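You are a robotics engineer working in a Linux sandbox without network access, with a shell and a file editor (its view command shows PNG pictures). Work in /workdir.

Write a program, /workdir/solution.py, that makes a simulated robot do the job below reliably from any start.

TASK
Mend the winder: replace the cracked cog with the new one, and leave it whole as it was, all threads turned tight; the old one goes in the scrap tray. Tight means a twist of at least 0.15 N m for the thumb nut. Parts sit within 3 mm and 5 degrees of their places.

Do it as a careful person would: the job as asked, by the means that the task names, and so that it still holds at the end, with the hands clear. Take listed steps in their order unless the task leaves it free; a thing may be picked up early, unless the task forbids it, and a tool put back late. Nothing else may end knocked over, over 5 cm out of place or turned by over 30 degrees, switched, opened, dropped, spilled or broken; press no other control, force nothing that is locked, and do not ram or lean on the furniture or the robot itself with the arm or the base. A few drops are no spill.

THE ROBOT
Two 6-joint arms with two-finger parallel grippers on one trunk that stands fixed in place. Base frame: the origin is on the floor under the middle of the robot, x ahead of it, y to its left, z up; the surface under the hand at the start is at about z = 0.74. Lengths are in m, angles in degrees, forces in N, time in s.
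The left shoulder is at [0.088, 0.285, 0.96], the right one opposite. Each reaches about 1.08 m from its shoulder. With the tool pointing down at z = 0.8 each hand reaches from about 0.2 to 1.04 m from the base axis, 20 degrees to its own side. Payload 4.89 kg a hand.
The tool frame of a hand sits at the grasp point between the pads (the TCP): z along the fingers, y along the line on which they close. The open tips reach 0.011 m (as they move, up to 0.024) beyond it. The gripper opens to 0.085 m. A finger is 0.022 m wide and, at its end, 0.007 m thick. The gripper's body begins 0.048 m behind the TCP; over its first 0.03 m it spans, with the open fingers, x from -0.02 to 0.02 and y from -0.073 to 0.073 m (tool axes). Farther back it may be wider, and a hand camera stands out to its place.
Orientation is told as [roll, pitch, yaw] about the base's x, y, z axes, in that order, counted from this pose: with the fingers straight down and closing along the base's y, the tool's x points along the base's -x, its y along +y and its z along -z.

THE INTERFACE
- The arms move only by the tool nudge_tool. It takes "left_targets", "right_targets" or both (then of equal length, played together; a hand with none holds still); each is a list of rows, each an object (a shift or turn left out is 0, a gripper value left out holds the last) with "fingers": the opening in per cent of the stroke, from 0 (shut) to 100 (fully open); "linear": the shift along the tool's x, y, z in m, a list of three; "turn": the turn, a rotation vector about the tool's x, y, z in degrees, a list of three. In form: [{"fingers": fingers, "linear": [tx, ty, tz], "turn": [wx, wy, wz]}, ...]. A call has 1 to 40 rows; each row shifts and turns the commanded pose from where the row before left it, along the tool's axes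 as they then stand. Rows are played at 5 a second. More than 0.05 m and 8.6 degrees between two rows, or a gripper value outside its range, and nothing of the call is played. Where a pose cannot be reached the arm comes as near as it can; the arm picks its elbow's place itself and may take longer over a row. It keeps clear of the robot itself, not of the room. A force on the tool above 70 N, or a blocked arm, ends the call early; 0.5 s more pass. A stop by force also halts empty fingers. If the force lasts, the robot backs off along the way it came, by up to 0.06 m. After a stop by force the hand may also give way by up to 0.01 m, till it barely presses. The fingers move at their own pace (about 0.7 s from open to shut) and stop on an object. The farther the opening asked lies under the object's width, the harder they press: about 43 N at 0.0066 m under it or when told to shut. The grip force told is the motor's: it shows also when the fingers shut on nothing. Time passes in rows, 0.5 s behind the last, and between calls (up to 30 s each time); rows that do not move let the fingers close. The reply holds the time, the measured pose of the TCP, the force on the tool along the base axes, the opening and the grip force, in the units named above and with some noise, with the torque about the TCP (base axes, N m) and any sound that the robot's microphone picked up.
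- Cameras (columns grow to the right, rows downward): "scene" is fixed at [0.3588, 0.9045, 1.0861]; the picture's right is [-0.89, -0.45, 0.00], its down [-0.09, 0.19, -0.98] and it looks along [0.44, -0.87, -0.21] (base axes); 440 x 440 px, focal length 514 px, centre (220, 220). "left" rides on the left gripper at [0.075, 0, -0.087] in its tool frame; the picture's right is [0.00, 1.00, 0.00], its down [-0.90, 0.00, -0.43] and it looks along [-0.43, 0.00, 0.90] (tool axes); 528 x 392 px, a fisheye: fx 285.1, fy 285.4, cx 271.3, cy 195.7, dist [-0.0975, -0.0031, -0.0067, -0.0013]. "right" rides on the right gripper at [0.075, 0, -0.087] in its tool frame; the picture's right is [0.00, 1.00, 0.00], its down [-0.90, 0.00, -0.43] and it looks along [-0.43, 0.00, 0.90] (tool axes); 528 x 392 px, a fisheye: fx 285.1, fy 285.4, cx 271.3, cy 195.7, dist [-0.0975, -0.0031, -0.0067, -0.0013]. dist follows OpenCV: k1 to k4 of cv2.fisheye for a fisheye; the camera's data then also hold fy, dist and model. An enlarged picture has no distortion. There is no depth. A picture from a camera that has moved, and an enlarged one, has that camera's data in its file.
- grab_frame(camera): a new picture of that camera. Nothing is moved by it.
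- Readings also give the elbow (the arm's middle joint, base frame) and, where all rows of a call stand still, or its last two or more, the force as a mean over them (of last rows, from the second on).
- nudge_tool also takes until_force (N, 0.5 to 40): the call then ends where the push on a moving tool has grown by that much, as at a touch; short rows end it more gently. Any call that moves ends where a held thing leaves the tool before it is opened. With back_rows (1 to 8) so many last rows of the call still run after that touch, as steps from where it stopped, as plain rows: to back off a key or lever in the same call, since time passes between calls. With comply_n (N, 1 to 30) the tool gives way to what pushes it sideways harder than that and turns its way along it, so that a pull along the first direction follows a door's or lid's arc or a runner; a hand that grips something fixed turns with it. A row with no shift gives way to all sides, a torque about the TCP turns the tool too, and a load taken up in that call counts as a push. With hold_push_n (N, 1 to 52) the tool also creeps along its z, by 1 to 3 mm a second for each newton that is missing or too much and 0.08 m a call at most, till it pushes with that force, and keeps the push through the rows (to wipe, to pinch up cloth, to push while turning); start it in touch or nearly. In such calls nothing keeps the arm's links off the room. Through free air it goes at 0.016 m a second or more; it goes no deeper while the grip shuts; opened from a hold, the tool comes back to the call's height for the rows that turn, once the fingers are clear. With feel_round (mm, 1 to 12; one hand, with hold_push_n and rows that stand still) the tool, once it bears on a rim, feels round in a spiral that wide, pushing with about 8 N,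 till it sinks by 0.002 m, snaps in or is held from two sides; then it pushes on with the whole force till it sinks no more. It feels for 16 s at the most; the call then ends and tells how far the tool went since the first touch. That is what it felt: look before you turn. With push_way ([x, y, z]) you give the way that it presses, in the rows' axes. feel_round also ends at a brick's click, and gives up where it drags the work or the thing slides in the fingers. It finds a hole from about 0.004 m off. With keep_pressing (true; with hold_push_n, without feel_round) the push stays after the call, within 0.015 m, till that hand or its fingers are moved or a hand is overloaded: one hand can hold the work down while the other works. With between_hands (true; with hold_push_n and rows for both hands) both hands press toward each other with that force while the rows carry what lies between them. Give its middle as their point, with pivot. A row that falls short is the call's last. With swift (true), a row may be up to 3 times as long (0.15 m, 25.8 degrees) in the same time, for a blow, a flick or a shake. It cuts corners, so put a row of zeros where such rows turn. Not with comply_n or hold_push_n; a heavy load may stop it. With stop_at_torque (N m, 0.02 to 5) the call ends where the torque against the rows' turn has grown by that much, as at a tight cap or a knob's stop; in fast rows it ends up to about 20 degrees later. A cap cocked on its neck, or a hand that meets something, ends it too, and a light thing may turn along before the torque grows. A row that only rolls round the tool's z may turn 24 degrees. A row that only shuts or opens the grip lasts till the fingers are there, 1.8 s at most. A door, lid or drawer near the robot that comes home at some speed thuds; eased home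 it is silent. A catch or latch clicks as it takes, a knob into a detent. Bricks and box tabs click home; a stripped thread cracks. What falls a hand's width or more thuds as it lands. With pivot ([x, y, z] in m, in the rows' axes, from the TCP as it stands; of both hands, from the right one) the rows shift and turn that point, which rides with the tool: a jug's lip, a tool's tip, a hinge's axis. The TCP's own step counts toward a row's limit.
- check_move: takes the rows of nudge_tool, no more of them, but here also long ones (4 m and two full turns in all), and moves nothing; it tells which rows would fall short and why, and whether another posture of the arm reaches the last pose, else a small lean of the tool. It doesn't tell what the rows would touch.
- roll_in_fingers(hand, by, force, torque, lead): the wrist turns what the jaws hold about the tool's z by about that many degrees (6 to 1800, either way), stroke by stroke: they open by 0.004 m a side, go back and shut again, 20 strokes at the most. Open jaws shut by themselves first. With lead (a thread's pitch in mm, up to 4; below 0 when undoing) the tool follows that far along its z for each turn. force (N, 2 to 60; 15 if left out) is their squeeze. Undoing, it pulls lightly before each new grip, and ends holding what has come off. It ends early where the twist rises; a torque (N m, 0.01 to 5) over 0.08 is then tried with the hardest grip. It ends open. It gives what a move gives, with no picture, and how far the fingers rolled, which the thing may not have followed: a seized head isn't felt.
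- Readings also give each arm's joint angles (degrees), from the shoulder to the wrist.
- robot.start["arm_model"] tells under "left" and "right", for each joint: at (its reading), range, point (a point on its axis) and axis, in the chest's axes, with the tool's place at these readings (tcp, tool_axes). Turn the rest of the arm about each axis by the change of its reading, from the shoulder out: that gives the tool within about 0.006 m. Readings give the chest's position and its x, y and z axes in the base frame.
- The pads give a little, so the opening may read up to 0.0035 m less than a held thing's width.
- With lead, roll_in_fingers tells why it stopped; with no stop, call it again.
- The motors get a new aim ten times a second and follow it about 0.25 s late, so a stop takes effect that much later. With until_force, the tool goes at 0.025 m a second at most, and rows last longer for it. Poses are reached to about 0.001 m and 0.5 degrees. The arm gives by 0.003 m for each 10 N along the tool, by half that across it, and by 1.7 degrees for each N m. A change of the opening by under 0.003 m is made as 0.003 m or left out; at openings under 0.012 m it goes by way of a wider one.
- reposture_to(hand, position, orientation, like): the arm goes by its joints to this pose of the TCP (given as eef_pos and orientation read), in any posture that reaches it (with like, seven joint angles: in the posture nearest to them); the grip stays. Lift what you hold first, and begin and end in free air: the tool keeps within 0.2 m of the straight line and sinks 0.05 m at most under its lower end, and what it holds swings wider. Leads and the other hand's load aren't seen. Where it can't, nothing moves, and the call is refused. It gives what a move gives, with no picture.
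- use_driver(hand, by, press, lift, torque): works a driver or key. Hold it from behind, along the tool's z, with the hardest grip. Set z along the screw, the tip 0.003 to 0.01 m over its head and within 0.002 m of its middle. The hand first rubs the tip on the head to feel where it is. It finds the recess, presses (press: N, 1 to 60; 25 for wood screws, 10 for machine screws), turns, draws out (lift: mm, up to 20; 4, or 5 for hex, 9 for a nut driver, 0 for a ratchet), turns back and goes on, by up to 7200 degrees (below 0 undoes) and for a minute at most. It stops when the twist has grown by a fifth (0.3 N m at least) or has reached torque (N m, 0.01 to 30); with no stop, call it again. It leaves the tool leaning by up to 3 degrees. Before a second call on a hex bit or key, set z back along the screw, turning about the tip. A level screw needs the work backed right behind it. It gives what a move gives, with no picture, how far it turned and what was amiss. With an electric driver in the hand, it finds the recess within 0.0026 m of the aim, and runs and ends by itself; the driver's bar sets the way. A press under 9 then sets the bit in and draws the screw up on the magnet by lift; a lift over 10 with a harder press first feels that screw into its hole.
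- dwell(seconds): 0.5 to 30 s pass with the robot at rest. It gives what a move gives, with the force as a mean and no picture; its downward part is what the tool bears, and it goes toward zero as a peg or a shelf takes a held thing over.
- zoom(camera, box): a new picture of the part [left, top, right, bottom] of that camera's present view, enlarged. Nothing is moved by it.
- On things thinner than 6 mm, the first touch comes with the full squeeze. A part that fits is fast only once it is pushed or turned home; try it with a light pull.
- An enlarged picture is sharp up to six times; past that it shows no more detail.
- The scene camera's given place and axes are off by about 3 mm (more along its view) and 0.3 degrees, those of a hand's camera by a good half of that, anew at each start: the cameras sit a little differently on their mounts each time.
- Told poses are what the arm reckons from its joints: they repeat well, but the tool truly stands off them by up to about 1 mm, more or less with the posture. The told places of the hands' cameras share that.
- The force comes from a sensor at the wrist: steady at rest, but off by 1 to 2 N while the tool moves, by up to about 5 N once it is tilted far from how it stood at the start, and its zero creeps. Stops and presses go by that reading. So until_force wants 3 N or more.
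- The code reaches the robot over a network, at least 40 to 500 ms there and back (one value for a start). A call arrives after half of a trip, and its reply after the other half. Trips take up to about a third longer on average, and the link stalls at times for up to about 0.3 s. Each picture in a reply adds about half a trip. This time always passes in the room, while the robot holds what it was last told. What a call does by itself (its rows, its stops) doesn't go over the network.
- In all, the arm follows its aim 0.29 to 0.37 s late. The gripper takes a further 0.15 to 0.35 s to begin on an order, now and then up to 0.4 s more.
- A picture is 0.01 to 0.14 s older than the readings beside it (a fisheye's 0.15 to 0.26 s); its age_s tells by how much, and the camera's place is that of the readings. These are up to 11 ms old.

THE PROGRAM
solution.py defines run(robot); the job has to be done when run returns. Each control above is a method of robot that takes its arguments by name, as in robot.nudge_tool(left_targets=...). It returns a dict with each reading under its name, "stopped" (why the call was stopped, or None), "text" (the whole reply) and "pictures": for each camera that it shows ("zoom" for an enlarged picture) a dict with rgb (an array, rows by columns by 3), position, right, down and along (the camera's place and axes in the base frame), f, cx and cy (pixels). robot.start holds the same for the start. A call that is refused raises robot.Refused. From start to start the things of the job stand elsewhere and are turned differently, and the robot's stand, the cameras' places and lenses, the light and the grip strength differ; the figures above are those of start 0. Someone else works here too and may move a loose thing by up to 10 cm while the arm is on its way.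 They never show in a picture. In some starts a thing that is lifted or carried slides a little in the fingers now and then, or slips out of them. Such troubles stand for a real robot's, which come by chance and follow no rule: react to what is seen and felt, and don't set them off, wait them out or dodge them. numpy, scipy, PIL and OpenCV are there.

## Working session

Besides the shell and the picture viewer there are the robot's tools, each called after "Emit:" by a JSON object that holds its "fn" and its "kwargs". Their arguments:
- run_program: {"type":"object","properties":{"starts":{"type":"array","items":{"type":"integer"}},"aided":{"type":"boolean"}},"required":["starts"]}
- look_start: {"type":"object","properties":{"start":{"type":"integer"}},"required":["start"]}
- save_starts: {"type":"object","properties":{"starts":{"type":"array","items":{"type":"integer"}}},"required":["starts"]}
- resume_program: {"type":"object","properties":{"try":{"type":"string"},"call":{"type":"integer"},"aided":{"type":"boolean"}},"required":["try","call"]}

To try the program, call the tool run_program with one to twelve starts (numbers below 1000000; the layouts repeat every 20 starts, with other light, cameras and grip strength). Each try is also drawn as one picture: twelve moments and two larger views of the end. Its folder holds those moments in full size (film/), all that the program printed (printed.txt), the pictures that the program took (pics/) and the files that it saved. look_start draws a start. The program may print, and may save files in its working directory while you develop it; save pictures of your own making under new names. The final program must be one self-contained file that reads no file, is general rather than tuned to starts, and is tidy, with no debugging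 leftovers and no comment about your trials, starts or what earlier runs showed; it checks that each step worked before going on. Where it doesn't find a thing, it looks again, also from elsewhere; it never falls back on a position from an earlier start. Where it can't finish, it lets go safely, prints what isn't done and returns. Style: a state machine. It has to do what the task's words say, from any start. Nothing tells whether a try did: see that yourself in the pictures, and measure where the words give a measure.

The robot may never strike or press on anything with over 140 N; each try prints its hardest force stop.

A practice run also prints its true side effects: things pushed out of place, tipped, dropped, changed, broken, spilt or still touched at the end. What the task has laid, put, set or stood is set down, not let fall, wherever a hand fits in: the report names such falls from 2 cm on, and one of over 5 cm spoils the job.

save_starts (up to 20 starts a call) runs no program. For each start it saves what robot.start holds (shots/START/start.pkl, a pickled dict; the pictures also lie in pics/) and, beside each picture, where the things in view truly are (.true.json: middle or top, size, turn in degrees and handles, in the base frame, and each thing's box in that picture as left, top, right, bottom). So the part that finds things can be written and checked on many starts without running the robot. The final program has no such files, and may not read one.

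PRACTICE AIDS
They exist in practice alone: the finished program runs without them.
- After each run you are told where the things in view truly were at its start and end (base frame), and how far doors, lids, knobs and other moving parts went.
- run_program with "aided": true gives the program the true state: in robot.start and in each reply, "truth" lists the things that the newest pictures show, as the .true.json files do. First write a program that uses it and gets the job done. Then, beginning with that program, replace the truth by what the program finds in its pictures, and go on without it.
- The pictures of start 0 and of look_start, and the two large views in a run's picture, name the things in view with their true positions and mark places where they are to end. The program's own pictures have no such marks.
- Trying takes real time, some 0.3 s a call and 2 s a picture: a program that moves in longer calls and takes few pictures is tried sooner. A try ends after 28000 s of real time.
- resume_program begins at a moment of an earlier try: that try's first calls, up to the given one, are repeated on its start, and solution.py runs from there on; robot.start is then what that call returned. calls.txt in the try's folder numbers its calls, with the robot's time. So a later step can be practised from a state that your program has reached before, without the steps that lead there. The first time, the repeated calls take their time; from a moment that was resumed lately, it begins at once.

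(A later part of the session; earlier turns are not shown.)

```bash
cd /workdir; cat dev/src/f_bench.py
```

```text
# ---------------------------------------------------------------- what stands on the table

SHOWN_WIDE, SHOWN_CLOSE = 0.3, 0.45  # share of a thing's edges that pictures must show for it to count as seen
STEEPEST = 56  # degrees by which the tool may lean
LOOKALIKES = {0: [(0, 0, 0), (180, 0, 0)], 15: [(0, 0, 0), (0, 0, 5), (0, 0, -5)]}  # turns to try, by a shape's period
SLANTS = [0, 180] + [sign * slant for slant in (25, 40, 47, 55, 75, 90, 110, 130, 140, 155) for sign in (1, -1)]


def quarters(slant):
    """How many quarter turns from upright a part stays that the tool holds at this slant to its axis."""
    return int((abs(slant) + 90 - STEEPEST) // 90)


@dataclass
class Grasp:
    pinch: Pinch
    T: np.ndarray  # the tool in the part's frame
    upright: bool  # the tool points along the part's z, so that the part can be fitted this way
    play: float  # mm by which the open fingers are wider than the part

    @property
    def quarters(self):
        return quarters(180 - tilt_of(self.T))

    @property
    def opening(self):
        return (self.pinch.width + self.play) * MM

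    @property
    def point(self):
        return np.array(self.pinch.point) * MM


def pinch_tools(part, pinch):
    """Tool poses, with the TCP on the pinch, in which the fingers close the right way."""
    x, _, axis = part.T[:3, :3].T
    if pinch.closing != "round":
        ways = [(x, axis) if pinch.closing == "x" else (axis, x)]
    elif 20 < tilt_of(part.T) < 160:
        ways = [(unit(np.cross(UP, axis)), axis)]
    else:
        ways = [(unit(np.cross(axis, upright((0, 0, 0), angle)[:3, 0])), axis) for angle in range(0, 180, 30)]
    for (side, front), sign, slant in product(ways, (1, -1), [0] if part.seated else SLANTS):
        T = pose(apply(part.T, np.array(pinch.point) * MM))
        T[:3, :3] = np.column_stack([np.cross(front, sign * side), sign * side, -front])
        yield T @ pose(turn=(0, slant, 0))


def grasps(part, yaw):
    """The ways to take a part as it lies, the best first."""
    found = []
    for rank, pinch in enumerate(part.kind.pinches):
        shares = (1, 0.4, -0.3, -0.9) if pinch.closing == "z" else (1, 0.65, 0.35, 0)
        for tool in pinch_tools(part, pinch):
            (*lean, tool_yaw), T = lean_and_yaw(tool), inverse(part.T) @ tool
            if norm(lean) > STEEPEST or abs(tool_yaw) > 140:
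                continue
            slant = round(180 - tilt_of(T))
            cost = 30 * rank + 120 * (bool(slant) + quarters(slant)) + norm(lean) + (slant + abs(tool_yaw - yaw)) / 6
            for share, aside, play in product(shares, (0, 4, -4, 8, -8), (20, 8)):
                shift = (aside * MM, 0, share * pinch.depth * MM - finger_tip(pinch.width * MM))
                grasp = Grasp(pinch, T @ pose(shift), rank == slant == aside == 0 and share > 0.5, play)
                found.append((cost - 60 * share + 5 * abs(aside) - 3 * play, grasp))
    return [grasp for _, grasp in sorted(found, key=lambda entry: entry[0])]


def has_room(tool, grasp, own, around):
    """Whether the fingers at this pose can open and draw back, clear of the part's and other things' points."""
    around = around[norm(around - tool[:3, 3]) < 0.33]
    for opening, back in ((grasp.pinch.width * MM, 0), *product([grasp.opening], (0, 0.015, 0.04))):
        gripper = Body("gripper", gripper_shape(round(opening, 3)), tool @ pose(-back * UP))
        if (gripper.points[:, 2].min() < TABLE_Z + 0.8 * MM
                or gripper.distance(own).min() < (MM if opening == grasp.opening else -2 * MM)
                or gripper.distance(around).min(initial=1) < MM):
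            return False
    return True


def lift_for(tool, grasp):
    """How far the tool has to rise for the gripper to clear the table."""
    return max(TABLE_Z + MM - apply(tool, gripper_shape(round(grasp.pinch.width * MM, 3)).points)[:, 2].min(), 0)


def stances(part, grasp, tool):
    """Poses in which the part that this tool holds can be put on the table, upright ones first, each with a cost."""
    found, yaw_now, hand = [], lean_and_yaw(tool)[2], inverse(part.T) @ tool
    for spin, tilt in [(0, 0)] + part.kind.rests:
        if part.shape.period < 360:
            spin = -90 - np.degrees(np.arctan2(hand[1, 2], hand[0, 2]))
        rest = pose(turn=(tilt, 0, 0)) @ upright((0, 0, 0), spin)
        rest = upright((0, 0, 0), -lean_and_yaw(rest @ hand)[2]) @ rest
        rest = shifted(rest, (TABLE_Z - apply(rest, part.shape.points)[:, 2].min()) * UP)
        if tilt_of(rest @ hand) > 177 - STEEPEST and lift_for(rest @ hand, grasp) < 8 * MM:
            found += [(tilt / 100 + abs(yaw - yaw_now) / 1000, upright((0, 0, 0), yaw) @ rest)
                      for yaw in wrap(yaw_now + np.arange(0, 360, 30)) if abs(yaw) < 140]
    return sorted(found, key=lambda entry: entry[0])


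class Bench:
    """The things on the table, as far as they are known."""

    def __init__(self):
        self.base, self.gear = Body("winder", BASE), Body("gear", GEAR, pose((0, GEAR_Y * MM, 24 * MM)))
        self.tray, self.leaflet = Body("tray", TRAY), Body("leaflet", LEAFLET)
        self.parts = {part.name: part for part in (
            Part("crank", CRANKS, GEAR_Y, 55), Part("core", CORES, COG_Y, 54),
            Part("left nut", NUTS, STUD_Y, 45), Part("right nut", NUTS, -STUD_Y, 45), Part("cover", COVERS, 0, 36),
            Part("old cog", OLD_COGS, COG_Y, 24), Part("new cog", NEW_COGS, COG_Y, 24, seated=False))}
        self.scene = []
        self.inland = np.zeros(Terrain.SIZE, np.float32)  # how far each place is from the table's edge and from clutter
        self.inland[50:350, 15:515] = 1

    @property
    def winder(self):
        return [self.base, self.gear] + [part for part in self.parts.values() if part.seated]

    def others(self, *bodies):
        return [body for body in self.scene if body not in bodies]

    def seat(self, part):
        return self.base.T @ part.seat

    def note_seat(self, part):
        """Keep the turn at which the crank and the cog's teeth sit, to put them back as they were."""
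        if part.kind in (CRANKS, OLD_COGS):
            twin = self.parts["new cog"] if part.kind is OLD_COGS else part
            twin.seat = part.seat = part.seat @ pose(turn=yaw_of(inverse(self.seat(part)) @ part.T) * UP)

    def in_place(self, part):
        off = inverse(self.seat(part)) @ part.T
        return norm(off[:3, 3]) < 2 * MM and (part.shape.period < 360 or abs(yaw_of(off)) < 3.5)

    def in_tray(self, part):
        place = apply(inverse(self.tray.T), part.middle)
        return abs(place[:2]).max() < 0.042 and place[2] < 0.028

    def plausible(self, bodies):
        """Whether the bodies rest on something and do not pass through other things."""
        points = bodies[0].points
        gaps = np.min([points[:, 2] - TABLE_Z] + [body.distance(points) for body in self.others(*bodies)], axis=0)
        return gaps.min() < 4 * MM and np.mean(gaps < -3 * MM) < 0.1

    # ------------------------------------------------------------ seeing

    def template(self, bodies, views):
        return Template(bodies, views, self.scene, cv2.dilate(self.inland, np.ones((11, 11))) > 0)

    def adopt(self, bodies, tries, before):
        """Put the bodies at the best plausible one of these (merit, pose) pairs; tells whether there is one."""
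        for _, T in sorted(tries, key=lambda entry: -entry[0]):
            carry(bodies, T)
            if self.plausible(bodies):
                self.scene = self.others(*bodies) + bodies
                return True
        carry(bodies, before)
        return False

    def find(self, bodies, views):
        """Look for large bodies that stand on the table; tells whether the wide pictures show them."""
        scene, before, tries = self.others(*bodies), bodies[0].T, []
        template = self.template(bodies, views)
        for T in template.leaning() if bodies[0] is self.leaflet else template.standing():
            carry(bodies, T)
            sweep(views, bodies, scene, 8 * MM)
            share = fit(views, bodies, scene, [8, 8, 0, 0, 0, 5], reaches=(6, 4, 3, 2, 1.5))
            merit = share + template.rate(bodies[0].T[None])[0]
            if share > SHOWN_WIDE and merit > 0.95:
                tries.append((merit, bodies[0].T))
        return self.adopt(bodies, tries, before)

    def spots(self, part, views):
        """Places at which the wide pictures may show a part, the likeliest first."""
        template, spots = self.template([part], views), []
        poses = template.fallen(part.resting_turns()) + template.standing()
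        for T in sorted(poses, key=lambda T: -template.rate(T[None])[0]):
            middle = apply(T, part.shape.middle)
            if all(norm(middle - spot) > part.shape.radius for spot in spots) and middle[2] > TABLE_Z - 0.02:
                spots.append(middle)
        return spots

    def guesses(self, part, spot, template):
        """Poses from which to fit a part that is thought to lie at a spot."""
        poses, terrain = template.fallen(part.resting_turns(), spot), Terrain(self.others(part), 0)
        middle = apply(poses[0], part.shape.middle) if poses else spot
        if part.kind is COVERS:
            poses += [T @ pose(turn=180 * UP) for T in poses]
        for rest, yaw in product(part.resting_turns().as_rotvec(degrees=True), range(0, 360, 24)):
            T = upright((0, 0, 0), yaw) @ pose(turn=rest)
            if part.kind is not COVERS and (part.shape.period == 360 or yaw < 50 or 20 < tilt_of(T) < 160):
                T = shifted(T, middle - apply(T, part.shape.middle))
                sunk = TABLE_Z - apply(T, part.shape.points)[:, 2].min()
                poses.append(shifted(T, max(sunk, min(terrain.depth(apply(T, part.shape.points)), 0)) * UP))
        return poses + [self.seat(part)] * int(norm(apply(self.seat(part), part.shape.middle) - spot) < 0.03)

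    def identify(self, part, spot, wide, close):
        """Find how a part lies near a spot, from pictures taken from several sides; tells whether they show it."""
        scene, before, template, rough, tries = self.others(part), part.T, self.template([part], wide), [], []
        reach = min(part.shape.radius / MM / 5, 7)
        for T in self.guesses(part, spot, template):
            part.T = T
            sweep(close, [part], scene, (3 + reach) * MM)
            share = fit(close, [part], scene, 3 * [reach] + 3 * [15], reaches=np.geomspace(reach, 1.5, int(reach) + 2))
            rough.append((share + 0.3 * template.rate(part.T[None])[0], part.T))
        for _, T in sorted(rough, key=lambda entry: -entry[0])[:4]:
            for turn in LOOKALIKES.get(part.shape.period, [(0, 0, 0)]):
                part.T = T @ turned(np.eye(4), turn, part.shape.middle)
                fit(close, [part], scene, [2, 2, 2, 5, 5, 5], reaches=(3, 2, 1.6, 1.2, 0.9, 0.7, 0.5))
                merit, share = evidence(close, part, scene)
                if merit > 80 and share > SHOWN_CLOSE and template.rate(part.T[None])[0] > 0.1:
                    tries.append((merit, part.T))
        if not self.adopt([part], tries, before):
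            return False
        off = inverse(self.seat(part)) @ part.T
        part.seated = norm(off[:2, 3]) < 3 * MM and off[2, 3] < part.kind.rise * MM and tilt_of(off) < 4
        if part.seated:
            part.T = self.seat(part) @ upright(off[2, 3] * (off[2, 3] > 1.5 * MM) * UP, yaw_of(off))
        elif tilt_of(part.T) < 4 and part.position[2] < TABLE_Z + 2.5 * MM:
            part.T = upright((*part.position[:2], TABLE_Z), yaw_of(part.T))
        return True

    def map_table(self, views):
        """Find the places that show neither bare table nor a known thing."""
        cells = np.dstack(np.mgrid[:Terrain.SIZE[0], :Terrain.SIZE[1]]) * Terrain.CELL + Terrain.CORNER
        places, votes = np.dstack([cells, np.full(Terrain.SIZE, TABLE_Z)]), 0
        for view in views:
            _, saturation, value, usable = view.colours()
            vote = np.where((saturation < 0.33) & (value > 0.3), 1, -1) * (usable & ~view.silhouette(self.scene))
            votes = votes + sample(vote.astype(np.float32), view.project(places))
        marked = cv2.morphologyEx((votes < 0).astype(np.uint8), cv2.MORPH_OPEN, np.ones((9, 9)))
        self.inland = cv2.distanceTransform((1 - marked) * (self.inland > 0), cv2.DIST_L2, 5) * Terrain.CELL

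    def missing(self, view, arm):
        """The things within a wide picture that neither it nor a close look shows in their places."""
        missing = []
        for bodies in [self.winder] + [[body] for body in self.others(*self.winder, self.leaflet)]:
            if view.sees(bodies[0].middle[None], self.others(*bodies), border=40)[0]:
                before = bodies[0].T
                share = fit([view], bodies, self.scene, [2, 2, 0, 0, 0, 1], reaches=(3, 2, 1.5))
                carry(bodies, before)
                if share < SHOWN_WIDE + 0.1 and not self.measure(bodies, [arm.close_up(bodies[0])]):
                    missing.append(bodies)
        return missing

    def measure(self, bodies, views, span=5 * MM):
        """Refine the place of bodies from close pictures; tells whether these show them."""
        before, period, yaws = bodies[0].T, bodies[0].shape.period, [0]
        if len(bodies) == 1 and period and tilt_of(before) < 20:
            yaws = np.arange(-7.5, 7, 2.5) if period == 15 else [-3, 0, 3]
        sweep(views, bodies, self.scene, span, yaws)
        share = fit(views, bodies, self.scene, [2, 2, 0, 0, 0, 3 * (period > 0 or tilt_of(before) > 20)])
        seen = share > (SHOWN_WIDE if bodies[0] is self.tray else SHOWN_CLOSE)
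        if not seen:
            carry(bodies, before)
        return seen

    def measure_grip(self, arm, grasp, views):
        """Find how the held part sits in the fingers, where it may have slid; tells whether the pictures show it."""
        part, axes, tries = arm.held, arm.tool[:3, :3], []
        believed, spin = part.T, 3 * bool(part.shape.period)
        for swing, drop in ((0, 0), (-5, 1), (5, 1), (-11, 1.5), (11, 1.5), (0, 4)):
            part.T = shifted(turned(believed, swing * axes[:, 1], apply(believed, grasp.point)), -drop * MM * UP)
            freedom = [2, 0.5, 0.1 if swing else 2, 0.4, 4, spin] if drop else [1.5, 0.5, 0.1, 0.3, 0.4, spin]
            sweep(views, [part], self.scene, 3 * MM)
            tries.append((fit(views, [part], self.scene, freedom, axes) - 0.035 * drop, part.T))
            if tries[0][0] > 0.93:
                break
        share, T = max(tries, key=lambda entry: entry[0])
        part.T = T if share > SHOWN_CLOSE else believed
        arm.in_hand = inverse(arm.tool) @ part.T
        return share > SHOWN_CLOSE

    # ------------------------------------------------------------ choosing grasps and places

    def obstacles(self, part):
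        return np.vstack([body.points for body in self.others(part)])

    def grasp(self, arm, part, upright_only=False):
        """The best way in which this arm can take the part, or None."""
        around = self.obstacles(part)
        for grasp in grasps(part, -90 if part.seated and part.kind is NUTS else part.kind.yaw):
            tool = part.T @ grasp.T
            if ((grasp.upright or not upright_only) and has_room(tool, grasp, part.points, around)
                    and any(quarters(tilt_of(T)) <= grasp.quarters for _, T in stances(part, grasp, tool))
                    and all(arm.reaches(T, self.others(part)) for T in (tool, shifted(tool, 0.08 * UP)))):
                return grasp
        return None

    def can_stand(self, arm, grasp, T):
        """Whether the arm can let go of the held part at this pose, or a few mm above it."""
        T = shifted(T, lift_for(T @ inverse(arm.in_hand), grasp) * UP)
        tool = T @ inverse(arm.in_hand)
        return has_room(tool, grasp, apply(T, arm.held.shape.points), self.obstacles(arm.held)) and all(
            arm.reaches(shifted(tool, height * UP), self.scene) for height in (0, 0.08))

    def tray_place(self, arm, grasp):
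        """The pose in which this arm can put the held part in the tray, or None."""
        floor = apply(self.tray.T, (4 * MM - TABLE_Z) * UP)
        places = (shifted(T, floor) for _, T in stances(arm.held, grasp, arm.tool))
        return next((T for T in places if self.can_stand(arm, grasp, T)), None)

    def can_take(self, arm, part, T):
        """Whether the arm could take the part from this pose upright, or so as to turn it a quarter nearer to that."""
        before, part.T = part.T, T
        grasp = self.grasp(arm, part, tilt_of(T) < 1)
        part.T = before
        return grasp is not None and (grasp.upright or grasp.quarters < quarters(tilt_of(T)))

    def way_out(self, part):
        """The level direction in which the part can best be slid away from the things round it."""
        ways = circle(4, 0)[:, 3:]
        gaps = [np.min([body.distance(part.points + step * way) for body in self.others(part)], axis=0)
                for way in ways for step in (0.008, 0.016, 0.03)]
        merits = np.minimum(gaps, 0.02).mean(1) + 3 * np.minimum(np.min(gaps, 1), 0)
        return ways[merits.reshape(len(ways), -1).sum(1).argmax()]

    def free_place(self, arm, grasp, wish, taker):
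        """A pose on the bare table near `wish` for the held part, where the arm `taker` can get it; or None."""
        part, ways = arm.held, stances(arm.held, grasp, arm.tool)
        terrain = Terrain(self.others(part), 0.036)
        grid = product(np.arange(-0.18, 0.07, 0.015), np.arange(-0.45, 0.45, 0.015), [-TABLE_Z])
        spots = apply(self.base.T, np.array(list(grid)))
        costs = norm((spots - wish)[:, :2]) + 3 * np.maximum(0.1 - self.inland[Terrain.cells(spots)], 0)
        costs, spoilt = costs[:, None] + [cost for cost, _ in ways], np.zeros(len(ways))
        for spot, way in zip(*np.unravel_index(np.argsort(costs, axis=None), costs.shape)):
            T = shifted(ways[way][1], spots[spot])
            footprint = apply(T, part.shape.points[::5]) * [1, 1, 0] + TABLE_Z * UP
            if spoilt[way] < 60 and terrain.depth(footprint) < MM and self.inland[Terrain.cells(footprint)].min() > 0.03:
                if (taker.reaches(hand_down(T[:3, 3] + 0.13 * UP), []) and self.can_stand(arm, grasp, T)
                        and self.can_take(taker, part, T)):
                    return T
                spoilt[way] += 1
        return None
```

```bash
cd /workdir; cat dev/src/g_job.py
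```

```text
# ---------------------------------------------------------------- the job

STEPS = [("take off", "crank"), ("take off", "core"), ("take off", "left nut"), ("take off", "right nut"),
         ("take off", "cover"), ("scrap", "old cog"), ("fit", "new cog"), ("fit", "cover"),
         ("fit", "right nut"), ("fit", "left nut"), ("fit", "core"), ("fit", "crank")]
SCAN = [((0.62, 0.2), 0), ((0.62, -0.05), 0), ((0.76, -0.05), 0), ((0.76, 0.25), 0),
        ((0.55, -0.2), 0), ((0.55, 0.45), 0), ((0.65, -0.1), -60), ((0.7, 0.3), 60)]  # places and yaws to look from
SCAN_Z, MOST_TRIES = 1.05, 30
PITCH, TIGHT = 1 * MM, 0.24  # the nuts' thread, and the twist (N m) that they are given
NUT_PINCH = NUTS.pinches[0]
NUT_OPENING = (NUT_PINCH.width + 12) * MM
CRANK_HUB = 18.5 * MM  # its height


class Job:
    """The state machine.  Each state is a method that returns the next one."""

    def __init__(self, robot):
        self.left, self.right = Arm(robot, "left"), Arm(robot, "right")
        self.arm = self.right
        self.bench = Bench()
        self.steps = list(STEPS)
        self.task = self.part = self.grasp = None
        self.secured = False  # the step's part has been pushed or turned home
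        self.tries = self.inspections = 0

    def run(self):
        state = self.survey
        while state:
            try:
                state = state()
            except Dropped:
                state = self.recover

    # ------------------------------------------------------------ moves that several states make

    def count_try(self):
        self.tries += 1
        if self.tries > MOST_TRIES:
            raise Trouble(f"the tries to {self.task} the {self.part.name} did not work")

    def rise(self, arm):
        arm.move([shifted(arm.aim, max(SCAN_Z - arm.aim[2, 3], 0) * UP)], 0.04)

    def park(self, arm):
        self.rise(arm)
        arm.travel(hand_down((0.42, 0.52 if arm is self.left else -0.52, 1.08)), self.bench.scene, 0.085)

    def use(self, arm):
        if arm is not self.arm:
            self.park(self.arm)
            self.arm = arm

    def overlook(self, place, yaw, z=TABLE_Z + 0.22):
        """Bring the working hand over a place, or as near to that as it gets, and take a wide picture."""
        arm, place = self.arm, np.array(place[:2])
        for back in np.arange(0, 0.4, 0.03):
            goal = hand_down((*(place + back * unit(arm.chain.points[0, :2] - place)), z), yaw)
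            if arm.reaches(goal, self.bench.scene) and arm.reaches(shifted(goal, 0.08 * UP), []):
                break
        arm.travel(goal, self.bench.scene, 0.085, land=False)
        return arm.look()

    def track_down(self, part, views):
        """Look closely, from three sides, at the spots where wide pictures may show a part."""
        spots = self.bench.spots(part, views)[:4]
        if all(norm(part.middle - spot) > 0.02 for spot in spots):
            spots.append(part.middle)
        for spot in spots:
            wide, close = [], []
            for yaw in (-90, 0, 90):
                wide.append(self.overlook(apply(upright(spot, yaw), (-0.04, 0, 0)), yaw))
                close.append(self.arm.look(spot, part.shape.radius + 0.025))
            if self.bench.identify(part, spot, wide, close):
                return True
        return False

    def find_again(self, bodies):
        """Look for a thing round the place where it was, then all over the table; tells whether it is found."""
        self.use(self.left)
        body = bodies[0]
        for places in ([(body.middle, yaw) for yaw in (-90, 0, 90)], SCAN[:4], SCAN[4:]):
            views = [self.overlook(place, yaw, SCAN_Z - 0.04) for place, yaw in places]
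            if self.track_down(body, views) if isinstance(body, Part) else self.bench.find(bodies, views):
                return True
        return False

    def review(self, place, yaw):
        """Look over a place from high up, and follow whatever is no longer where it was."""
        for bodies in self.bench.missing(self.overlook(place, yaw), self.arm):
            if not self.find_again(bodies) and bodies[0] is self.bench.base:
                raise Trouble("the winder was not found")

    def standoff(self):
        """How far back from the grasp the finger tips are well clear of the part."""
        return 0.04 - apply(inverse(self.grasp.T), self.part.shape.points)[:, 2].min()

    def draw_back(self):
        """Open the fingers and take them off the part, along their axis."""
        self.arm.set_fingers(self.grasp.opening)
        self.arm.move([self.arm.along(-self.standoff())])

    # ------------------------------------------------------------ states: finding things

    def survey(self):
        """Find the things of the job and measure the left hand's camera."""
        bench, views, cog = self.bench, [], self.bench.parts["new cog"]
        self.use(self.left)
        self.rise(self.arm)
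        wanted = [bench.winder, [bench.leaflet], [bench.tray]]
        for place, yaw in SCAN:
            views.append(self.overlook(place, yaw, SCAN_Z))
            if len(views) >= 4:
                wanted = [bodies for bodies in wanted if not bench.find(bodies, views[-4:])]
                if not wanted:
                    break
        for bodies in wanted:
            if bodies[0] is not bench.leaflet:
                raise Trouble(f"the {bodies[0].name} was not found")
        bench.map_table(views)
        self.calibrate()
        cog.T = bench.tray.T
        if not (self.track_down(cog, views[:4]) or self.find_again([cog])):
            raise Trouble("the new cog was not found")
        return self.next_step

    def calibrate(self):
        """Find how the camera sits on the hand from pictures of the winder."""
        bench, arm = self.bench, self.arm
        for _ in range(3):
            self.review(bench.base.position, 0)
            pairs = []
            for place, yaw, y, size in ((0, -0.04), -90, 0.03, 0.07), ((0.02, 0), 0, 0, 0.125), ((0, 0.11), 90, 0.06, 0.07):
                arm.travel(bench.base.T @ hand_down((*place, 0.195), yaw), bench.scene, land=False)
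                pairs.append([arm.look(), arm.look(apply(bench.base.T, (0, y, 0.045)), size)])
            if fit_mount(pairs, bench.winder) > 0.55:
                arm.mount = inverse(pairs[0][0].told) @ pairs[0][0].T
                return
        raise Trouble("the winder could not be measured")

    def next_step(self):
        if not self.steps:
            return self.inspect
        self.task, name = self.steps[0]
        self.part, self.tries, self.secured = self.bench.parts[name], 0, False
        return self.locate

    def step_done(self):
        self.steps.pop(0)
        return self.next_step

    def judge(self):
        """Go on to the next step if the part, as just seen, is where it has to end."""
        if self.task == "scrap":
            return self.step_done if self.bench.in_tray(self.part) else self.locate
        return self.step_done if self.secured and self.bench.in_place(self.part) else self.locate

    def taker(self):
        """The arm that is to bring the part to its goal."""
        over_tray = hand_down(self.bench.tray.position + 0.15 * UP)
        return self.right if self.task == "scrap" and not self.left.reaches(over_tray, []) else self.left

    def choose_grasp(self):
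        """Choose the arm and its grasp; tells whether there is one."""
        bench, part = self.bench, self.part
        arms = [self.left] if part.seated else sorted((self.left, self.right), key=lambda arm: arm is not self.taker())
        for upright_only, arm in product((True, False), arms):
            self.grasp = bench.grasp(arm, part, upright_only)
            if self.grasp:
                self.use(arm)
                return True
        return False

    def locate(self):
        """Look at the part from high up, then from just above it."""
        self.count_try()
        bench, part = self.bench, self.part
        if self.choose_grasp():
            self.review(part.middle, lean_and_yaw(part.T @ self.grasp.T)[2])
        if not self.choose_grasp():
            return self.search if part.seated else self.slide_out
        arm, grasp, believed = self.arm, self.grasp, part.T
        arm.travel(believed @ grasp.T @ pose(-self.standoff() * UP), bench.scene, grasp.opening)
        views = [arm.close_up(part)]
        if part.seated and not bench.measure(bench.winder, [arm.look()] + views):
            return self.search
        if not bench.measure([part], views, (2 if part.seated else 6) * MM):
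            return self.search
        if part.seated and part.untouched:
            bench.note_seat(part)
        if grasp.pinch.closing == "round" and tilt_of(part.T) < 20:
            shift = apply(part.T, grasp.point) - apply(believed, grasp.point)
            grasp.T = inverse(part.T) @ shifted(believed @ grasp.T, shift)
        return self.take

    def search(self):
        """Look for a part that is not where it was thought to be."""
        self.count_try()
        self.use(self.left)
        if self.part.seated:
            self.review(self.bench.base.position, 0)
        if not self.find_again([self.part]):
            raise Trouble(f"the {self.part.name} was not found")
        return self.judge

    def slide_out(self):
        """Put the shut fingers lightly on a part that they cannot get round, and slide it into the open."""
        self.use(self.left)
        arm, points = self.arm, self.part.points
        top = points[points[:, 2] > points[:, 2].max() - MM].mean(0)
        tools = (hand_down(top + finger_tip(0) * UP, yaw) for yaw in (0, 90, -90, 45, -45))
        around = self.bench.obstacles(self.part)
        tool = max(tools, key=lambda T: min(Body("gripper", gripper_shape(0.0), T).distance(around).min(), 0.01))
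        if arm.reaches(tool, self.bench.others(self.part)):
            arm.travel(shifted(tool, 0.02 * UP), self.bench.scene, 0)
            if not arm.probe(shifted(tool, -5 * MM * UP), 3.5):
                arm.probe(shifted(arm.aim, 0.03 * self.bench.way_out(self.part)), 6)
            arm.move([arm.along(-0.05)])
        return self.search

    def recover(self):
        """The part has slipped out of the fingers."""
        self.part.seated = False
        self.draw_back()
        return self.search

    # ------------------------------------------------------------ states: taking a part

    def take(self):
        """Reach down and shut the fingers on the part."""
        arm, part = self.arm, self.part
        tool = part.T @ self.grasp.T
        arm.settle(tool @ pose(-(self.standoff() - 8 * MM) * UP))
        if not arm.probe(tool, 6, 5 * MM) and norm(arm.tool[:3, 3] - tool[:3, 3]) > 2 * MM:
            self.draw_back()
            return self.search
        arm.settle(tool)
        arm.set_fingers(0)
        part.untouched = self.secured = False
        if not arm.grips(self.grasp.pinch):
            self.draw_back()
            return self.search
        return self.unscrew if part.seated and part.kind is NUTS else self.lift

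    def unscrew(self):
        """Undo a nut by half turns till a light pull takes it off."""
        arm, nut = self.arm, self.part
        for _ in range(20):
            arm.roll(90, -PITCH * (90 - yaw_of(arm.aim)) / 360, 0)
            if not arm.grips(NUT_PINCH):
                return self.recover
            nut.T = arm.tool @ inverse(self.grasp.T)
            if self.above_seat() > 5.2 * MM and not arm.tug():
                nut.T = arm.tool @ inverse(self.grasp.T)
                return self.lift
            arm.roll(-90, 0, NUT_OPENING)
        raise Trouble(f"the {nut.name} does not come off")

    def lift(self):
        """Draw the part off whatever it sits on."""
        arm, part, point = self.arm, self.part, self.grasp.point
        in_hand = inverse(self.grasp.T)
        off = apply(inverse(arm.tool) @ part.T, point) - apply(in_hand, point)
        arm.hold(part, shifted(in_hand, off * [1, 0, 1]))
        height = part.kind.rise * MM - self.above_seat() + 8 * MM if part.seated else 12 * MM
        part.seated = False
        if not arm.probe(shifted(arm.aim, height * UP), 18 if part.kind is CRANKS else 8, 3 * MM):
            self.draw_back()
            return self.search
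        return self.deliver

    def deliver(self):
        """Decide where the held part goes."""
        if self.task == "fit" and self.arm is self.left and self.grasp.upright:
            return self.fit_part
        if self.task == "scrap" and self.bench.tray_place(self.arm, self.grasp) is not None:
            return self.scrap
        return self.put_down

    # ------------------------------------------------------------ states: setting a part down

    def set_down(self, T):
        """From just above, stand the held part at this pose and let go; tells whether it is seen there."""
        arm, part = self.arm, self.part
        self.bench.measure_grip(arm, self.grasp, [arm.close_up(part)])
        tool = T @ inverse(arm.in_hand)
        arm.move([shifted(tool, 12 * MM * UP)])
        arm.probe(shifted(tool, -8 * MM * UP), 3.5)
        part.T = shifted(T, (part.position - T[:3, 3]) * [1, 1, 0])
        self.draw_back()
        return self.bench.measure([part], [arm.close_up(part)])

    def put_down(self):
        """Stand the part on a free spot of the table: for later, for the other hand or for a better grip."""
        arm, part, bench = self.arm, self.part, self.bench
        wish = part.position
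        if self.task == "take off":
            wish = apply(bench.base.T, (0, 0.29, 0) if part.kind is COVERS else (-0.125, part.seat[1, 3], 0))
        place = bench.free_place(arm, self.grasp, wish, self.taker())
        if place is None:
            raise Trouble(f"there is no free place for the {part.name}")
        arm.travel(shifted(place, 0.014 * UP) @ inverse(arm.in_hand), bench.scene)
        if not self.set_down(place):
            return self.search
        return self.step_done if self.task == "take off" else self.locate

    def scrap(self):
        """Stand the old cog in the tray."""
        self.count_try()
        arm, bench = self.arm, self.bench
        place = bench.tray_place(arm, self.grasp)
        arm.travel(shifted(place, 0.034 * UP) @ inverse(arm.in_hand), bench.scene)
        view = arm.look()
        if not bench.measure([bench.tray], [view], 0.012):
            return self.deliver if bench.find([bench.tray], [view]) else self.put_down
        place = shifted(place, (bench.tray.T - place)[:3, 3] * [1, 1, 0])
        return self.judge if self.set_down(place) else self.search

    # ------------------------------------------------------------ states: fitting a part

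    def seated_tool(self, above=0.0):
        """The tool pose with which the held part is so far above its seat."""
        part, period, seat = self.part, self.part.shape.period, self.bench.seat(self.part)
        tool = seat @ inverse(self.arm.in_hand)
        turn = part.kind.yaw - lean_and_yaw(tool)[2]
        return shifted(turned(tool, (turn - (wrap(turn, period) if period else 0)) * UP, seat[:3, 3]), above * UP)

    def above_seat(self):
        """How far the part is above its seat."""
        return (self.part.T - self.bench.seat(self.part))[2, 3]

    def fit_part(self):
        """Hold the part over its seat, measure both and line them up."""
        self.count_try()
        arm, part, bench, kind = self.arm, self.part, self.bench, self.part.kind
        arm.travel(self.seated_tool((kind.rise + 14) * MM) @ pose((-kind.peek * MM, 0, 0)), bench.scene)
        target = bench.seat(part)[:3, 3] + kind.rise * MM * UP
        views = [arm.look(), arm.look((target + part.position) / 2, min(part.shape.radius + 0.022, 0.09))]
        if not bench.measure(bench.winder, views):
            return self.fit_part if bench.find(bench.winder, views[:1]) else self.put_down
        if not bench.measure_grip(arm, self.grasp, views[1:]) or tilt_of(self.seated_tool()) < 165:
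            return self.put_down
        arm.move([self.seated_tool((kind.rise + 9) * MM)])
        arm.settle(self.seated_tool((kind.rise + 3) * MM))
        return self.start_thread if kind is NUTS else self.insert

    def back_off(self):
        """Lift a part that would not go on; every other time it is then gripped anew."""
        self.arm.probe(shifted(self.arm.aim, ((self.part.kind.rise + 10) * MM - self.above_seat()) * UP), 12)
        return self.fit_part if self.tries % 2 == 0 else self.put_down

    def insert(self):
        """Lower the part on its pin or hubs and push it home."""
        arm, part, kind = self.arm, self.part, self.part.kind
        arm.probe(self.seated_tool(-MM), 5)
        if self.above_seat() > 3.5 * MM:
            arm.play([{}] * 3, hold_push_n=12, feel_round=4)
            arm.aim = arm.tool
        for twist in (4, -8, 12, -16) if kind is NEW_COGS else ():
            if 3.5 * MM < self.above_seat() < 13 * MM:
                arm.move([turned(shifted(arm.aim, MM * UP), twist * UP, part.position)])
                arm.probe(arm.along(self.above_seat() + MM), 5)
        if self.above_seat() > 3.5 * MM:
            return self.back_off
        arm.probe(arm.along(0.01), 8, MM)
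        self.draw_back()
        self.secured = True
        return self.snap_home if kind is CRANKS else self.check_seat

    def snap_home(self):
        """Press on the crank's hub with the shut fingers till it snaps in."""
        arm, start = self.arm, self.arm.aim
        above = self.bench.seat(self.part)[:3, 3] + (CRANK_HUB + finger_tip(0) + 8 * MM) * UP
        arm.set_fingers(0)
        arm.settle(hand_down(above, lean_and_yaw(start)[2]))
        arm.probe(arm.along(0.03), 30)
        self.secured = "snap" in arm.text
        arm.move([start])
        arm.set_fingers(self.grasp.opening)
        return self.check_seat

    def start_thread(self):
        """Set the nut on its stud and give it a first half turn under a light push."""
        arm = self.arm
        arm.probe(self.seated_tool(3 * MM), 3.5, MM)
        centre = apply(arm.tool, arm.in_hand[:3, 3] * [1, 0, 1])
        path = [shifted(turned(arm.aim, -7.5 * k * UP, centre), -min(k / 3, 1 + k / 20) * MM * UP) for k in range(1, 25)]
        arm.play(arm.rows(path, 0.01), stop_at_torque=0.2)
        return self.screw if arm.tug() else self.back_off

    def screw(self):
        """Run the nut down by half turns till it meets the cover."""
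        arm, nut, seat = self.arm, self.part, self.bench.seat(self.part)
        height = np.clip(self.above_seat(), 5.5 * MM, 7 * MM)
        arm.set_fingers(NUT_OPENING)
        arm.settle(hand_down(seat[:3, 3] + (height + self.grasp.T[2, 3]) * UP, -90))
        nut.seated = True
        for _ in range(18):
            arm.roll(90, 0, NUT_OPENING)
            sink = np.clip(height, 0, PITCH / 2)
            free = arm.roll(-90, sink, 0, 22.5 if height > 1.7 * MM else 6, stop_at_torque=0.15)
            if not arm.grips(NUT_PINCH):
                return self.recover
            height -= sink
            nut.T = shifted(seat, height * UP)
            if not free and self.tighten():
                if height > 2.5 * MM:
                    return self.unscrew
                self.draw_back()
                self.secured = True
                return self.check_seat
        self.draw_back()
        return self.search

    def tighten(self):
        """Turn on in small steps; tells whether the twist came up to TIGHT."""
        arm, idle, twists = self.arm, [], []
        arm.roll(30, 0, NUT_OPENING)
        for _ in range(3):
            arm.rest()
            idle.append(arm.moment[2])
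        arm.set_fingers(0)
        for _ in range(35):
            arm.play(arm.rows([turned(arm.aim, -2 * UP, arm.aim[:3, 3])], 0.01) + [{}] * 4)
            twists.append(arm.moment[2] - np.mean(idle))
            if sum(twists[-3:]) > 3 * TIGHT:
                return True
        return False

    def seen_in_place(self, part):
        """Whether a close look shows the part on its seat."""
        bench, views = self.bench, [self.arm.look(), self.arm.close_up(part)]
        part.seated = False
        if bench.measure(bench.winder, views):
            part.T = bench.seat(part)
            part.seated = bench.measure([part], views[1:], 3 * MM) and bench.in_place(part)
        return part.seated

    def check_seat(self):
        return self.judge if self.seen_in_place(self.part) else self.search

    # ------------------------------------------------------------ states: the end

    def inspect(self):
        """Look the finished work over, and take up again what is not as it should be."""
        bench, cog = self.bench, self.bench.parts["old cog"]
        self.use(self.left)
        self.review(bench.tray.position, 0)
        if not bench.in_tray(cog):
            self.steps.append(("scrap", cog.name))
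        for part in bench.parts["core"], bench.parts["crank"]:
            self.review(part.middle, part.kind.yaw)
            if not (self.seen_in_place(part) or self.find_again([part]) and bench.in_place(part)):
                self.steps.append(("fit", part.name))
        self.inspections += 1
        if self.steps and self.inspections > 2:
            raise Trouble("things do not stay in their places")
        return self.next_step if self.steps else self.finish

    def finish(self):
        self.park(self.arm)
        return None

    def give_up(self):
        """Set down what is held and take the hands away."""
        arm = self.arm
        with suppress(Trouble, arm.robot.Refused):
            if arm.held:
                arm.probe(shifted(arm.aim, -0.15 * UP), 4, 4 * MM)
        with suppress(Trouble, arm.robot.Refused):
            arm.set_fingers(arm.opening + 0.012)
            self.park(arm)


def run(robot):
    job = Job(robot)
    try:
        job.run()
    except (Trouble, robot.Refused) as trouble:
        undone = ", ".join(f"{task} the {name}" for task, name in job.steps) or "the last look at the work"
        print(f"Stopped, because {trouble}. Not done: {undone}.")
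        job.give_up()
```

```bash
cd /workdir; cat dev/src/e_arm.py dev/src/d_search.py
```

```text
# ---------------------------------------------------------------- the arms

def lean_and_yaw(T):
    """A tool's orientation: its lean from straight down (about x and y) and its yaw, in degrees."""
    lean = unit(np.cross(-UP, T[:3, 2])) * (180 - tilt_of(T))
    return np.append(lean[:2], yaw_of(pose(turn=-lean) @ T))


def tool_path(A, B, step, turn_step):
    """Poses after A up to B, along which the wrist does not wind up."""
    a, b = (np.concatenate([T[:3, 3], lean_and_yaw(T)]) for T in (A, B))
    change = b - a
    count = int(max(norm(change[:3]) / step, (norm(change[3:5]) + abs(change[5])) / turn_step) + 0.999)
    return [pose(c[:3], (*c[3:5], 0)) @ hand_down((0, 0, 0), c[5]) for c in np.linspace(a, b, max(count, 1) + 1)[1:]]


class Chain:
    """The joints of an arm, to tell where it can put the tool."""

    def __init__(self, start, side):
        model = {key: np.array(value) for key, value in start["arm_model"][side].items()}
        moving = model["range"][:, 1] > model["range"][:, 0]
        chest, tool = pose(start["chest position"]), pose(model["tcp"])
        chest[:3, :3], tool[:3, :3] = np.transpose(start["chest axes"]), model["tool_axes"].T
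        self.limits = model["range"][moving] - model["at"][moving, None] + [14, -14]
        self.points, self.axes = apply(chest, model["point"][moving]), model["axis"][moving] @ chest[:3, :3].T
        self.tool = chest @ tool

    def forward(self, turns):
        T, points, axes = np.eye(4), [], []
        for turn, point, axis in zip(turns, self.points, self.axes):
            points.append(apply(T, point))
            axes.append(T[:3, :3] @ axis)
            T = T @ turned(np.eye(4), turn * axis, point)
        return T @ self.tool, np.array(points), np.array(axes)

    def links(self, goal):
        """Points along the forearm and wrist with the tool at the goal, or None if that is out of reach."""
        turns = np.zeros(len(self.points))
        for target in tool_path(self.tool, goal, 0.1, 25) + 7 * [goal]:
            T, points, axes = self.forward(turns)
            error = np.concatenate([target[:3, 3] - T[:3, 3], 0.2 * np.radians(turn_between(T, target))])
            slope = np.hstack([np.cross(axes, T[:3, 3] - points), 0.2 * axes])
            turns += np.clip(np.degrees(np.linalg.solve(slope @ slope.T + 2e-4 * np.eye(6), slope @ error)), -30, 30)
        if norm(error) < 2 * MM and ((self.limits[:, 0] < turns) & (turns < self.limits[:, 1])).all():
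            return segments(points[2:5], 0.03)[:, :3]
        return None


class Arm:
    """An arm with its gripper and camera.  `aim` is the pose that its rows go on from."""

    def __init__(self, robot, side):
        self.robot, self.side = robot, side
        self.read(robot.start)
        self.aim = self.tool
        self.chain = Chain(robot.start, side)
        self.lens = View(robot.start["pictures"][side])
        self.camera = inverse(self.tool) @ self.lens.told
        self.mount = np.eye(4)
        self.held = self.in_hand = self.grip_width = None

    def read(self, reply):
        keys = "eef_pos", "orientation", "force", "moment", "grip_width"
        position, orientation, self.force, self.moment, self.opening = (reply[f"{self.side}_{key}"] for key in keys)
        self.force, self.moment = np.array(self.force), np.array(self.moment)
        self.tool = pose(position, Rotation.from_euler("xyz", orientation, degrees=True).as_rotvec(degrees=True))
        self.tool = self.tool @ hand_down((0, 0, 0))
        self.stopped, self.text = reply["stopped"], reply["text"]

    def play(self, rows, **options):
        """Play the rows; tells whether they ran to their end."""
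        for first in range(0, len(rows), 40):
            self.read(self.robot.nudge_tool(**{f"{self.side}_targets": rows[first:first + 40]}, **options))
            if self.stopped:
                self.aim = self.tool
            if self.held:
                self.held.T = self.tool @ self.in_hand
                if self.opening < self.grip_width - 4 * MM or "left the tool" in self.text:
                    raise Dropped(f"the {self.held.name} slipped out of the fingers")
            if self.stopped:
                return False
        return True

    def rows(self, path, step, turn_step=8.0):
        """The rows that take the aim along a path."""
        rows = []
        for goal in path:
            for target in tool_path(self.aim, goal, step, turn_step):
                change = inverse(self.aim) @ target
                linear, turn = change[:3, 3].round(4), turn_between(np.eye(4), change).round(1)
                rows.append({"linear": linear.tolist(), "turn": turn.tolist()})
                self.aim = self.aim @ pose(linear, turn)
        return rows

    def move(self, path, step=0.02, opening=None):
        """Move through free air and come to rest."""
        rows = self.rows(path, step) + [{}]
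        if opening is not None:
            rows[0]["fingers"] = self.per_cent(opening)
        if not self.play(rows):
            raise Trouble(f"the {self.side} arm was stopped on its way")
        self.aim = blend(self.aim, self.tool, 0.5)

    def settle(self, goal):
        """Move to a pose nearby and take out what the arm is off."""
        for _ in range(4):
            self.move([goal], step=0.01)
            if norm(self.tool[:3, 3] - goal[:3, 3]) < 0.5 * MM:
                break

    def probe(self, goal, force, step=2 * MM):
        """Move to the goal unless the tool meets this force; tells whether it got there."""
        return self.play(self.rows([goal], step, 2.0), until_force=force)

    def along(self, distance):
        """The aim, shifted in the direction in which the fingers point."""
        return self.aim @ pose(distance * UP)

    def roll(self, yaw, advance, opening, step=22.5, **options):
        """Set the fingers, then turn about the upright tool's z to this yaw while going along it."""
        angle = yaw_of(self.aim) - yaw
        count = int(abs(angle) / step + 0.95) or 1
        turn, depths = round(angle / count, 1), np.linspace(0, advance, count + 1).round(4)
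        self.aim = self.aim @ pose(depths[-1] * UP, count * turn * UP)
        rows = [{"linear": [0, 0, depth], "turn": [0, 0, float(turn)]} for depth in np.diff(depths).round(4).tolist()]
        return self.play([{"fingers": self.per_cent(opening)}] + rows, **options)

    def tug(self):
        """Pull lightly; tells whether what the fingers are shut on is held fast."""
        start = shifted(self.aim, (self.tool - self.aim)[2, 3] * UP)
        self.play(self.rows([shifted(start, 3 * MM * UP)], MM) + [{}])
        fast = self.tool[2, 3] - start[2, 3] < 1.7 * MM
        if fast:
            self.play(self.rows([start], 3 * MM))
        return fast

    def rest(self):
        """Stand still so that force and moment are read as means."""
        self.play([{}] * 3)

    @staticmethod
    def per_cent(opening):
        return min(round(float(opening) / 0.00085), 100)

    def set_fingers(self, opening):
        self.held = None
        self.play([{"fingers": self.per_cent(opening)}])

    def grips(self, pinch):
        return abs(self.opening - pinch.width * MM) < 4 * MM

    def hold(self, part, in_hand):
        self.held, self.in_hand, self.grip_width = part, in_hand, self.opening

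    def look(self, point=None, size=None):
        """A wide picture, or an enlarged one of what lies within `size` of a point."""
        if point is None:
            picture = self.robot.grab_frame(camera=self.side)["pictures"][self.side]
        else:
            self.lens.T = self.tool @ self.camera @ self.mount
            half = int(np.clip(size / self.lens.pixel_size(point), 33, 150))
            most = np.array(self.lens.rgb.shape[1::-1]) - half
            u, v = np.clip(self.lens.project(point), half, most).astype(int).tolist()
            picture = self.robot.zoom(camera=self.side, box=[u - half, v - half, u + half, v + half])["pictures"]["zoom"]
        return View(picture, self.mount, Body("gripper", gripper_shape(round(self.opening, 3), False), self.tool))

    def close_up(self, body):
        return self.look(body.middle, min(body.shape.radius + 0.018, 0.1))

    def route(self, goal, scene):
        """Poses from the aim to the goal or above it that clear the scene; a load is kept low."""
        clearance = 0.011 if self.held else 0.03
        terrain = Terrain([body for body in scene if body is not self.held], clearance + 2 * MM)
        points = gripper_shape(round(float(self.opening), 2) if self.held else 0.06).points
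        if self.held:
            points = np.vstack([points, apply(self.in_hand, self.held.shape.points)])
        path = [self.aim] + tool_path(self.aim, goal, clearance + 4 * MM, 8)
        line = np.array([T[2, 3] for T in path])
        floor = line + [terrain.depth(apply(T, points)) + clearance for T in path]
        floor[[0, -1]] = np.maximum(floor, line)[[0, -1]]
        steps = np.arange(len(path))
        heights = (floor - 0.025 * np.maximum(abs(steps[:, None] - steps) - 1, 0)).max(1)
        if not self.held:
            heights = np.maximum(heights, line)
        return [shifted(T, (height - z) * UP) for T, height, z in zip(path, heights, line)]

    def travel(self, goal, scene, opening=None, land=True):
        """Go over the scene to the goal, or without `land` only as far down as is safe for anything."""
        self.move(self.route(goal, scene) + land * [goal], 0.02 if self.held else 0.045, opening)

    def reaches(self, goal, scene):
        """Whether the arm can put the tool there with its links clear of the scene."""
        links = self.chain.links(goal)
        return links is not None and links[:, 2].min() > TABLE_Z + 0.08 and all(
            body.distance(links).min() > 0.07 for body in scene if body is not self.held)


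# ---------------------------------------------------------------- searching by colour

INW, EDGEW, OUTW = 0.7, 1.0, 0.7


class Template:
    """Colour swatches and outline of some bodies, by which to rate many poses of them at once."""

    def __init__(self, bodies, views, scene, table):
        self.shape, self.views, self.table = bodies[0].shape, views, table
        self.random = np.random.default_rng(0)
        rows, names = [], []
        for body in bodies:
            shape, T = body.shape, inverse(bodies[0].T) @ body.T
            keep = (shape.colours != "") & (shape.colours != "paper")
            for other in bodies:
                if other is not body:
                    keep &= ~other.hides(body.points, bodies[0].middle + UP)
            rows.append(np.hstack([apply(T, shape.points[keep]), shape.normals(shape.points[keep]) @ T[:3, :3].T]))
            names += list(shape.colours[keep])
        keep = self.random.permutation(len(names))[:260]
        self.swatches, self.names = np.vstack(rows)[keep], np.array(names)[keep]
        self.sizes = {name: np.sqrt(sum(np.sum(body.shape.colours == name) * body.shape.step ** 2 / 7
                                        for body in bodies))
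                      for name in sorted(set(names)) if names.count(name) > len(names) / 6}
        others = [body for body in scene if body not in bodies]
        self.maps = [{name: view.likeness(name, others) for name in set(names)} for view in views]
        rim = self.random.normal(self.random.choice(self.shape.points, 400), self.shape.radius / 3)
        outward = self.shape.normals(rim)
        self.rim = np.hstack([rim - self.shape.distance(rim)[:, None] * outward, outward])
        self.rim_names = self.shape.colours[[norm(self.shape.points - point).argmin() for point in self.rim[:, :3]]]

    def rate(self, poses, blur=1.5 * MM):
        """About 1 for a pose that suits the pictures, 0 for one out of sight and less for a wrong one.

        The bodies' colours should show within their outline and not beyond it, with an edge in between.
        """
        turn, shift = poses[:, :3, :3].transpose(0, 2, 1), poses[:, None, :3, 3]
        points, merit = self.swatches[:, :3] @ turn + shift, 0
        for view, maps in zip(self.views, self.maps):
            eyes = ((view.eye - shift) @ poses[:, :3, :3])[:, 0]
            facing, grazing = (eyes @ rows[:, 3:].T - (rows[:, :3] * rows[:, 3:]).sum(1)
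                               for rows in (self.swatches, self.rim))
            outline = np.argpartition(abs(grazing), 70)[:, :70]
            rim, outward = self.rim[outline, :3] @ turn + shift, self.rim[outline, 3:] @ turn
            within, edge, beyond = (view.project(p) for p in (points, rim, rim + (2 * blur + MM) * outward))
            strength = view.edge_strength(edge, unit(beyond - edge), blur / view.pixel_size(poses[0, :3, 3]))
            merit += EDGEW * (strength / (strength + 4) * sample(view.colours()[3].astype(np.uint8), edge)).mean(1)
            for name, likeness in maps.items():
                merit += INW * np.average((self.names == name) * sample(likeness, within), 1, np.maximum(facing, 1e-9))
                merit -= OUTW * ((self.rim_names[outline] == name) * np.maximum(sample(likeness, beyond), 0)).mean(1)
        return merit / len(self.views)

    def patches(self, colour):
        """Eye and ray to each of those patches of a colour whose size suits best."""
        found = []
        for view, maps in zip(self.views, self.maps):
            mask = cv2.morphologyEx((maps[colour] > 0.3).astype(np.uint8), cv2.MORPH_OPEN, np.ones((3, 3)))
            mask = cv2.morphologyEx(mask, cv2.MORPH_CLOSE, np.ones((5, 5)))
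            _, _, stats, centres = cv2.connectedComponentsWithStats(mask)
            for area, centre in zip(stats[1:, cv2.CC_STAT_AREA], centres[1:]):
                place = view.on_level(centre, TABLE_Z + 0.02)
                misfit = abs(np.log(np.sqrt(area) * view.pixel_size(place) / self.sizes[colour]))
                if misfit < 1.3 and self.table[Terrain.cells(place)]:
                    found.append((misfit, view.eye, view.rays(centre)))
        return [entry[1:] for entry in sorted(found, key=lambda entry: entry[0])[:4 + 2 * len(self.views)]]

    def seeds(self, turns, floors):
        """Poses with these rotations and at these heights that put the body on the patches."""
        poses, origins = [], floors - (turns[:, 2] @ self.shape.points.T).min(1)
        for colour in self.sizes:
            mine = self.swatches[self.names == colour, :3]
            for eye, ray in self.patches(colour):
                marks = self.random.choice(mine, len(turns))
                marks[::2] = mine.mean(0)
                marks = np.einsum("nij,nj->ni", turns, marks)
                some = np.tile(np.eye(4), (len(turns), 1, 1))
                some[:, :3, :3] = turns
                some[:, :3, 3] = eye + np.outer((origins + marks[:, 2] - eye[2]) / ray[2], ray) - marks
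                poses += list(some)
        return np.reshape(poses, (-1, 4, 4))

    def distinct(self, poses, merits, most, crowd):
        """The best of the poses that differ from each other, no more than `crowd` of them in one place."""
        shape, keep = self.shape, []
        marks = shape.middle + shape.radius / 2 * np.array([[0, 0, 1], [0, 0, -1], [0, shape.period > 90, 0]])
        places = marks @ poses[:, :3, :3].transpose(0, 2, 1) + poses[:, None, :3, 3]
        for i in np.argsort(-merits):
            gaps = norm(places[keep] - places[i]).max(1)
            if (gaps > min(shape.radius / 3, 0.012)).all() and np.sum(gaps < 2 * shape.radius) < crowd:
                keep.append(i)
                if len(keep) == most:
                    break
        return poses[keep]

    def climb(self, poses, wander, most, crowd):
        """Improve the poses by ever smaller random steps (mm, degrees); returns the best distinct ones."""
        if not len(poses):
            return []
        middle = self.shape.middle
        merits = np.concatenate([self.rate(poses[i:i + 1000], 4 * MM) for i in range(0, len(poses), 1000)])
        poses = self.distinct(poses, merits, 3 * most, 3 * crowd)
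        for scale in np.geomspace(1, 0.12, 14):
            steps = self.random.normal(size=(len(poses) * 40, 6)) * wander * scale
            steps[::40] = 0
            tried = np.repeat(poses, 40, axis=0)
            centres = tried[:, :3, :3] @ middle + tried[:, :3, 3] + steps[:, :3] * MM
            tried[:, :3, :3] = Rotation.from_rotvec(steps[:, 3:], degrees=True).as_matrix() @ tried[:, :3, :3]
            tried[:, :3, 3] = centres - tried[:, :3, :3] @ middle
            lowest = (tried[:, 2, :3] @ self.swatches[:, :3].T).min(1)
            tried[:, 2, 3] = np.maximum(tried[:, 2, 3], TABLE_Z - lowest)
            merits = self.rate(tried, (1 + 3 * scale) * MM).reshape(-1, 40)
            poses = tried[np.arange(len(poses)) * 40 + merits.argmax(1)]
        poses = self.distinct(poses, merits.max(1), most, crowd)
        return list(poses[self.rate(poses) > 0.08])

    def standing(self):
        """Poses at which the pictures may show the bodies standing on the table, the likeliest first."""
        turns = Rotation.from_rotvec(np.outer(np.linspace(0, 2 * np.pi, 300), UP)).as_matrix()
        reach = self.shape.radius / MM / 6
        return self.climb(self.seeds(turns, TABLE_Z), [reach, reach, 0, 0, 0, 8], 4, 2)

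    def leaning(self):
        """The same for the leaflet on its stand."""
        turns = np.array([(upright((0, 0, 0), yaw) @ LEAFLET_LEAN)[:3, :3] for yaw in np.linspace(-30, 30, 600)])
        return self.climb(self.seeds(turns, TABLE_Z + 3 * MM), [12, 12, 0, 0, 0, 4], 3, 3)

    def fallen(self, rests, near=None):
        """The same for a part that has fallen, on the table or the winder, roughly into one of these rotations."""
        random, count, shape = self.random, 700, self.shape
        leans = Rotation.from_rotvec(random.normal(size=(count, 3)) * random.choice([0, 0.15, 0.5, 1.5], (count, 1)))
        yaws = Rotation.from_rotvec(np.outer(random.uniform(0, 2 * np.pi, count), UP))
        turns = (yaws * leans * rests[random.integers(len(rests), size=count)]).as_matrix()
        seeds = self.seeds(turns, TABLE_Z + random.choice([0, 0, 0, 22, 22, 34, 45, 60], count) * MM)
        if near is not None:
            seeds = seeds[norm(seeds[:, :3, :3] @ shape.middle + seeds[:, :3, 3] - near) < shape.radius + 0.02]
        wander = 3 * [min(shape.radius / MM / 4, 10)] + 3 * [min(0.7 / shape.radius, 25)]
        return self.climb(seeds, wander, 6, 1 if near is None else 6)
```

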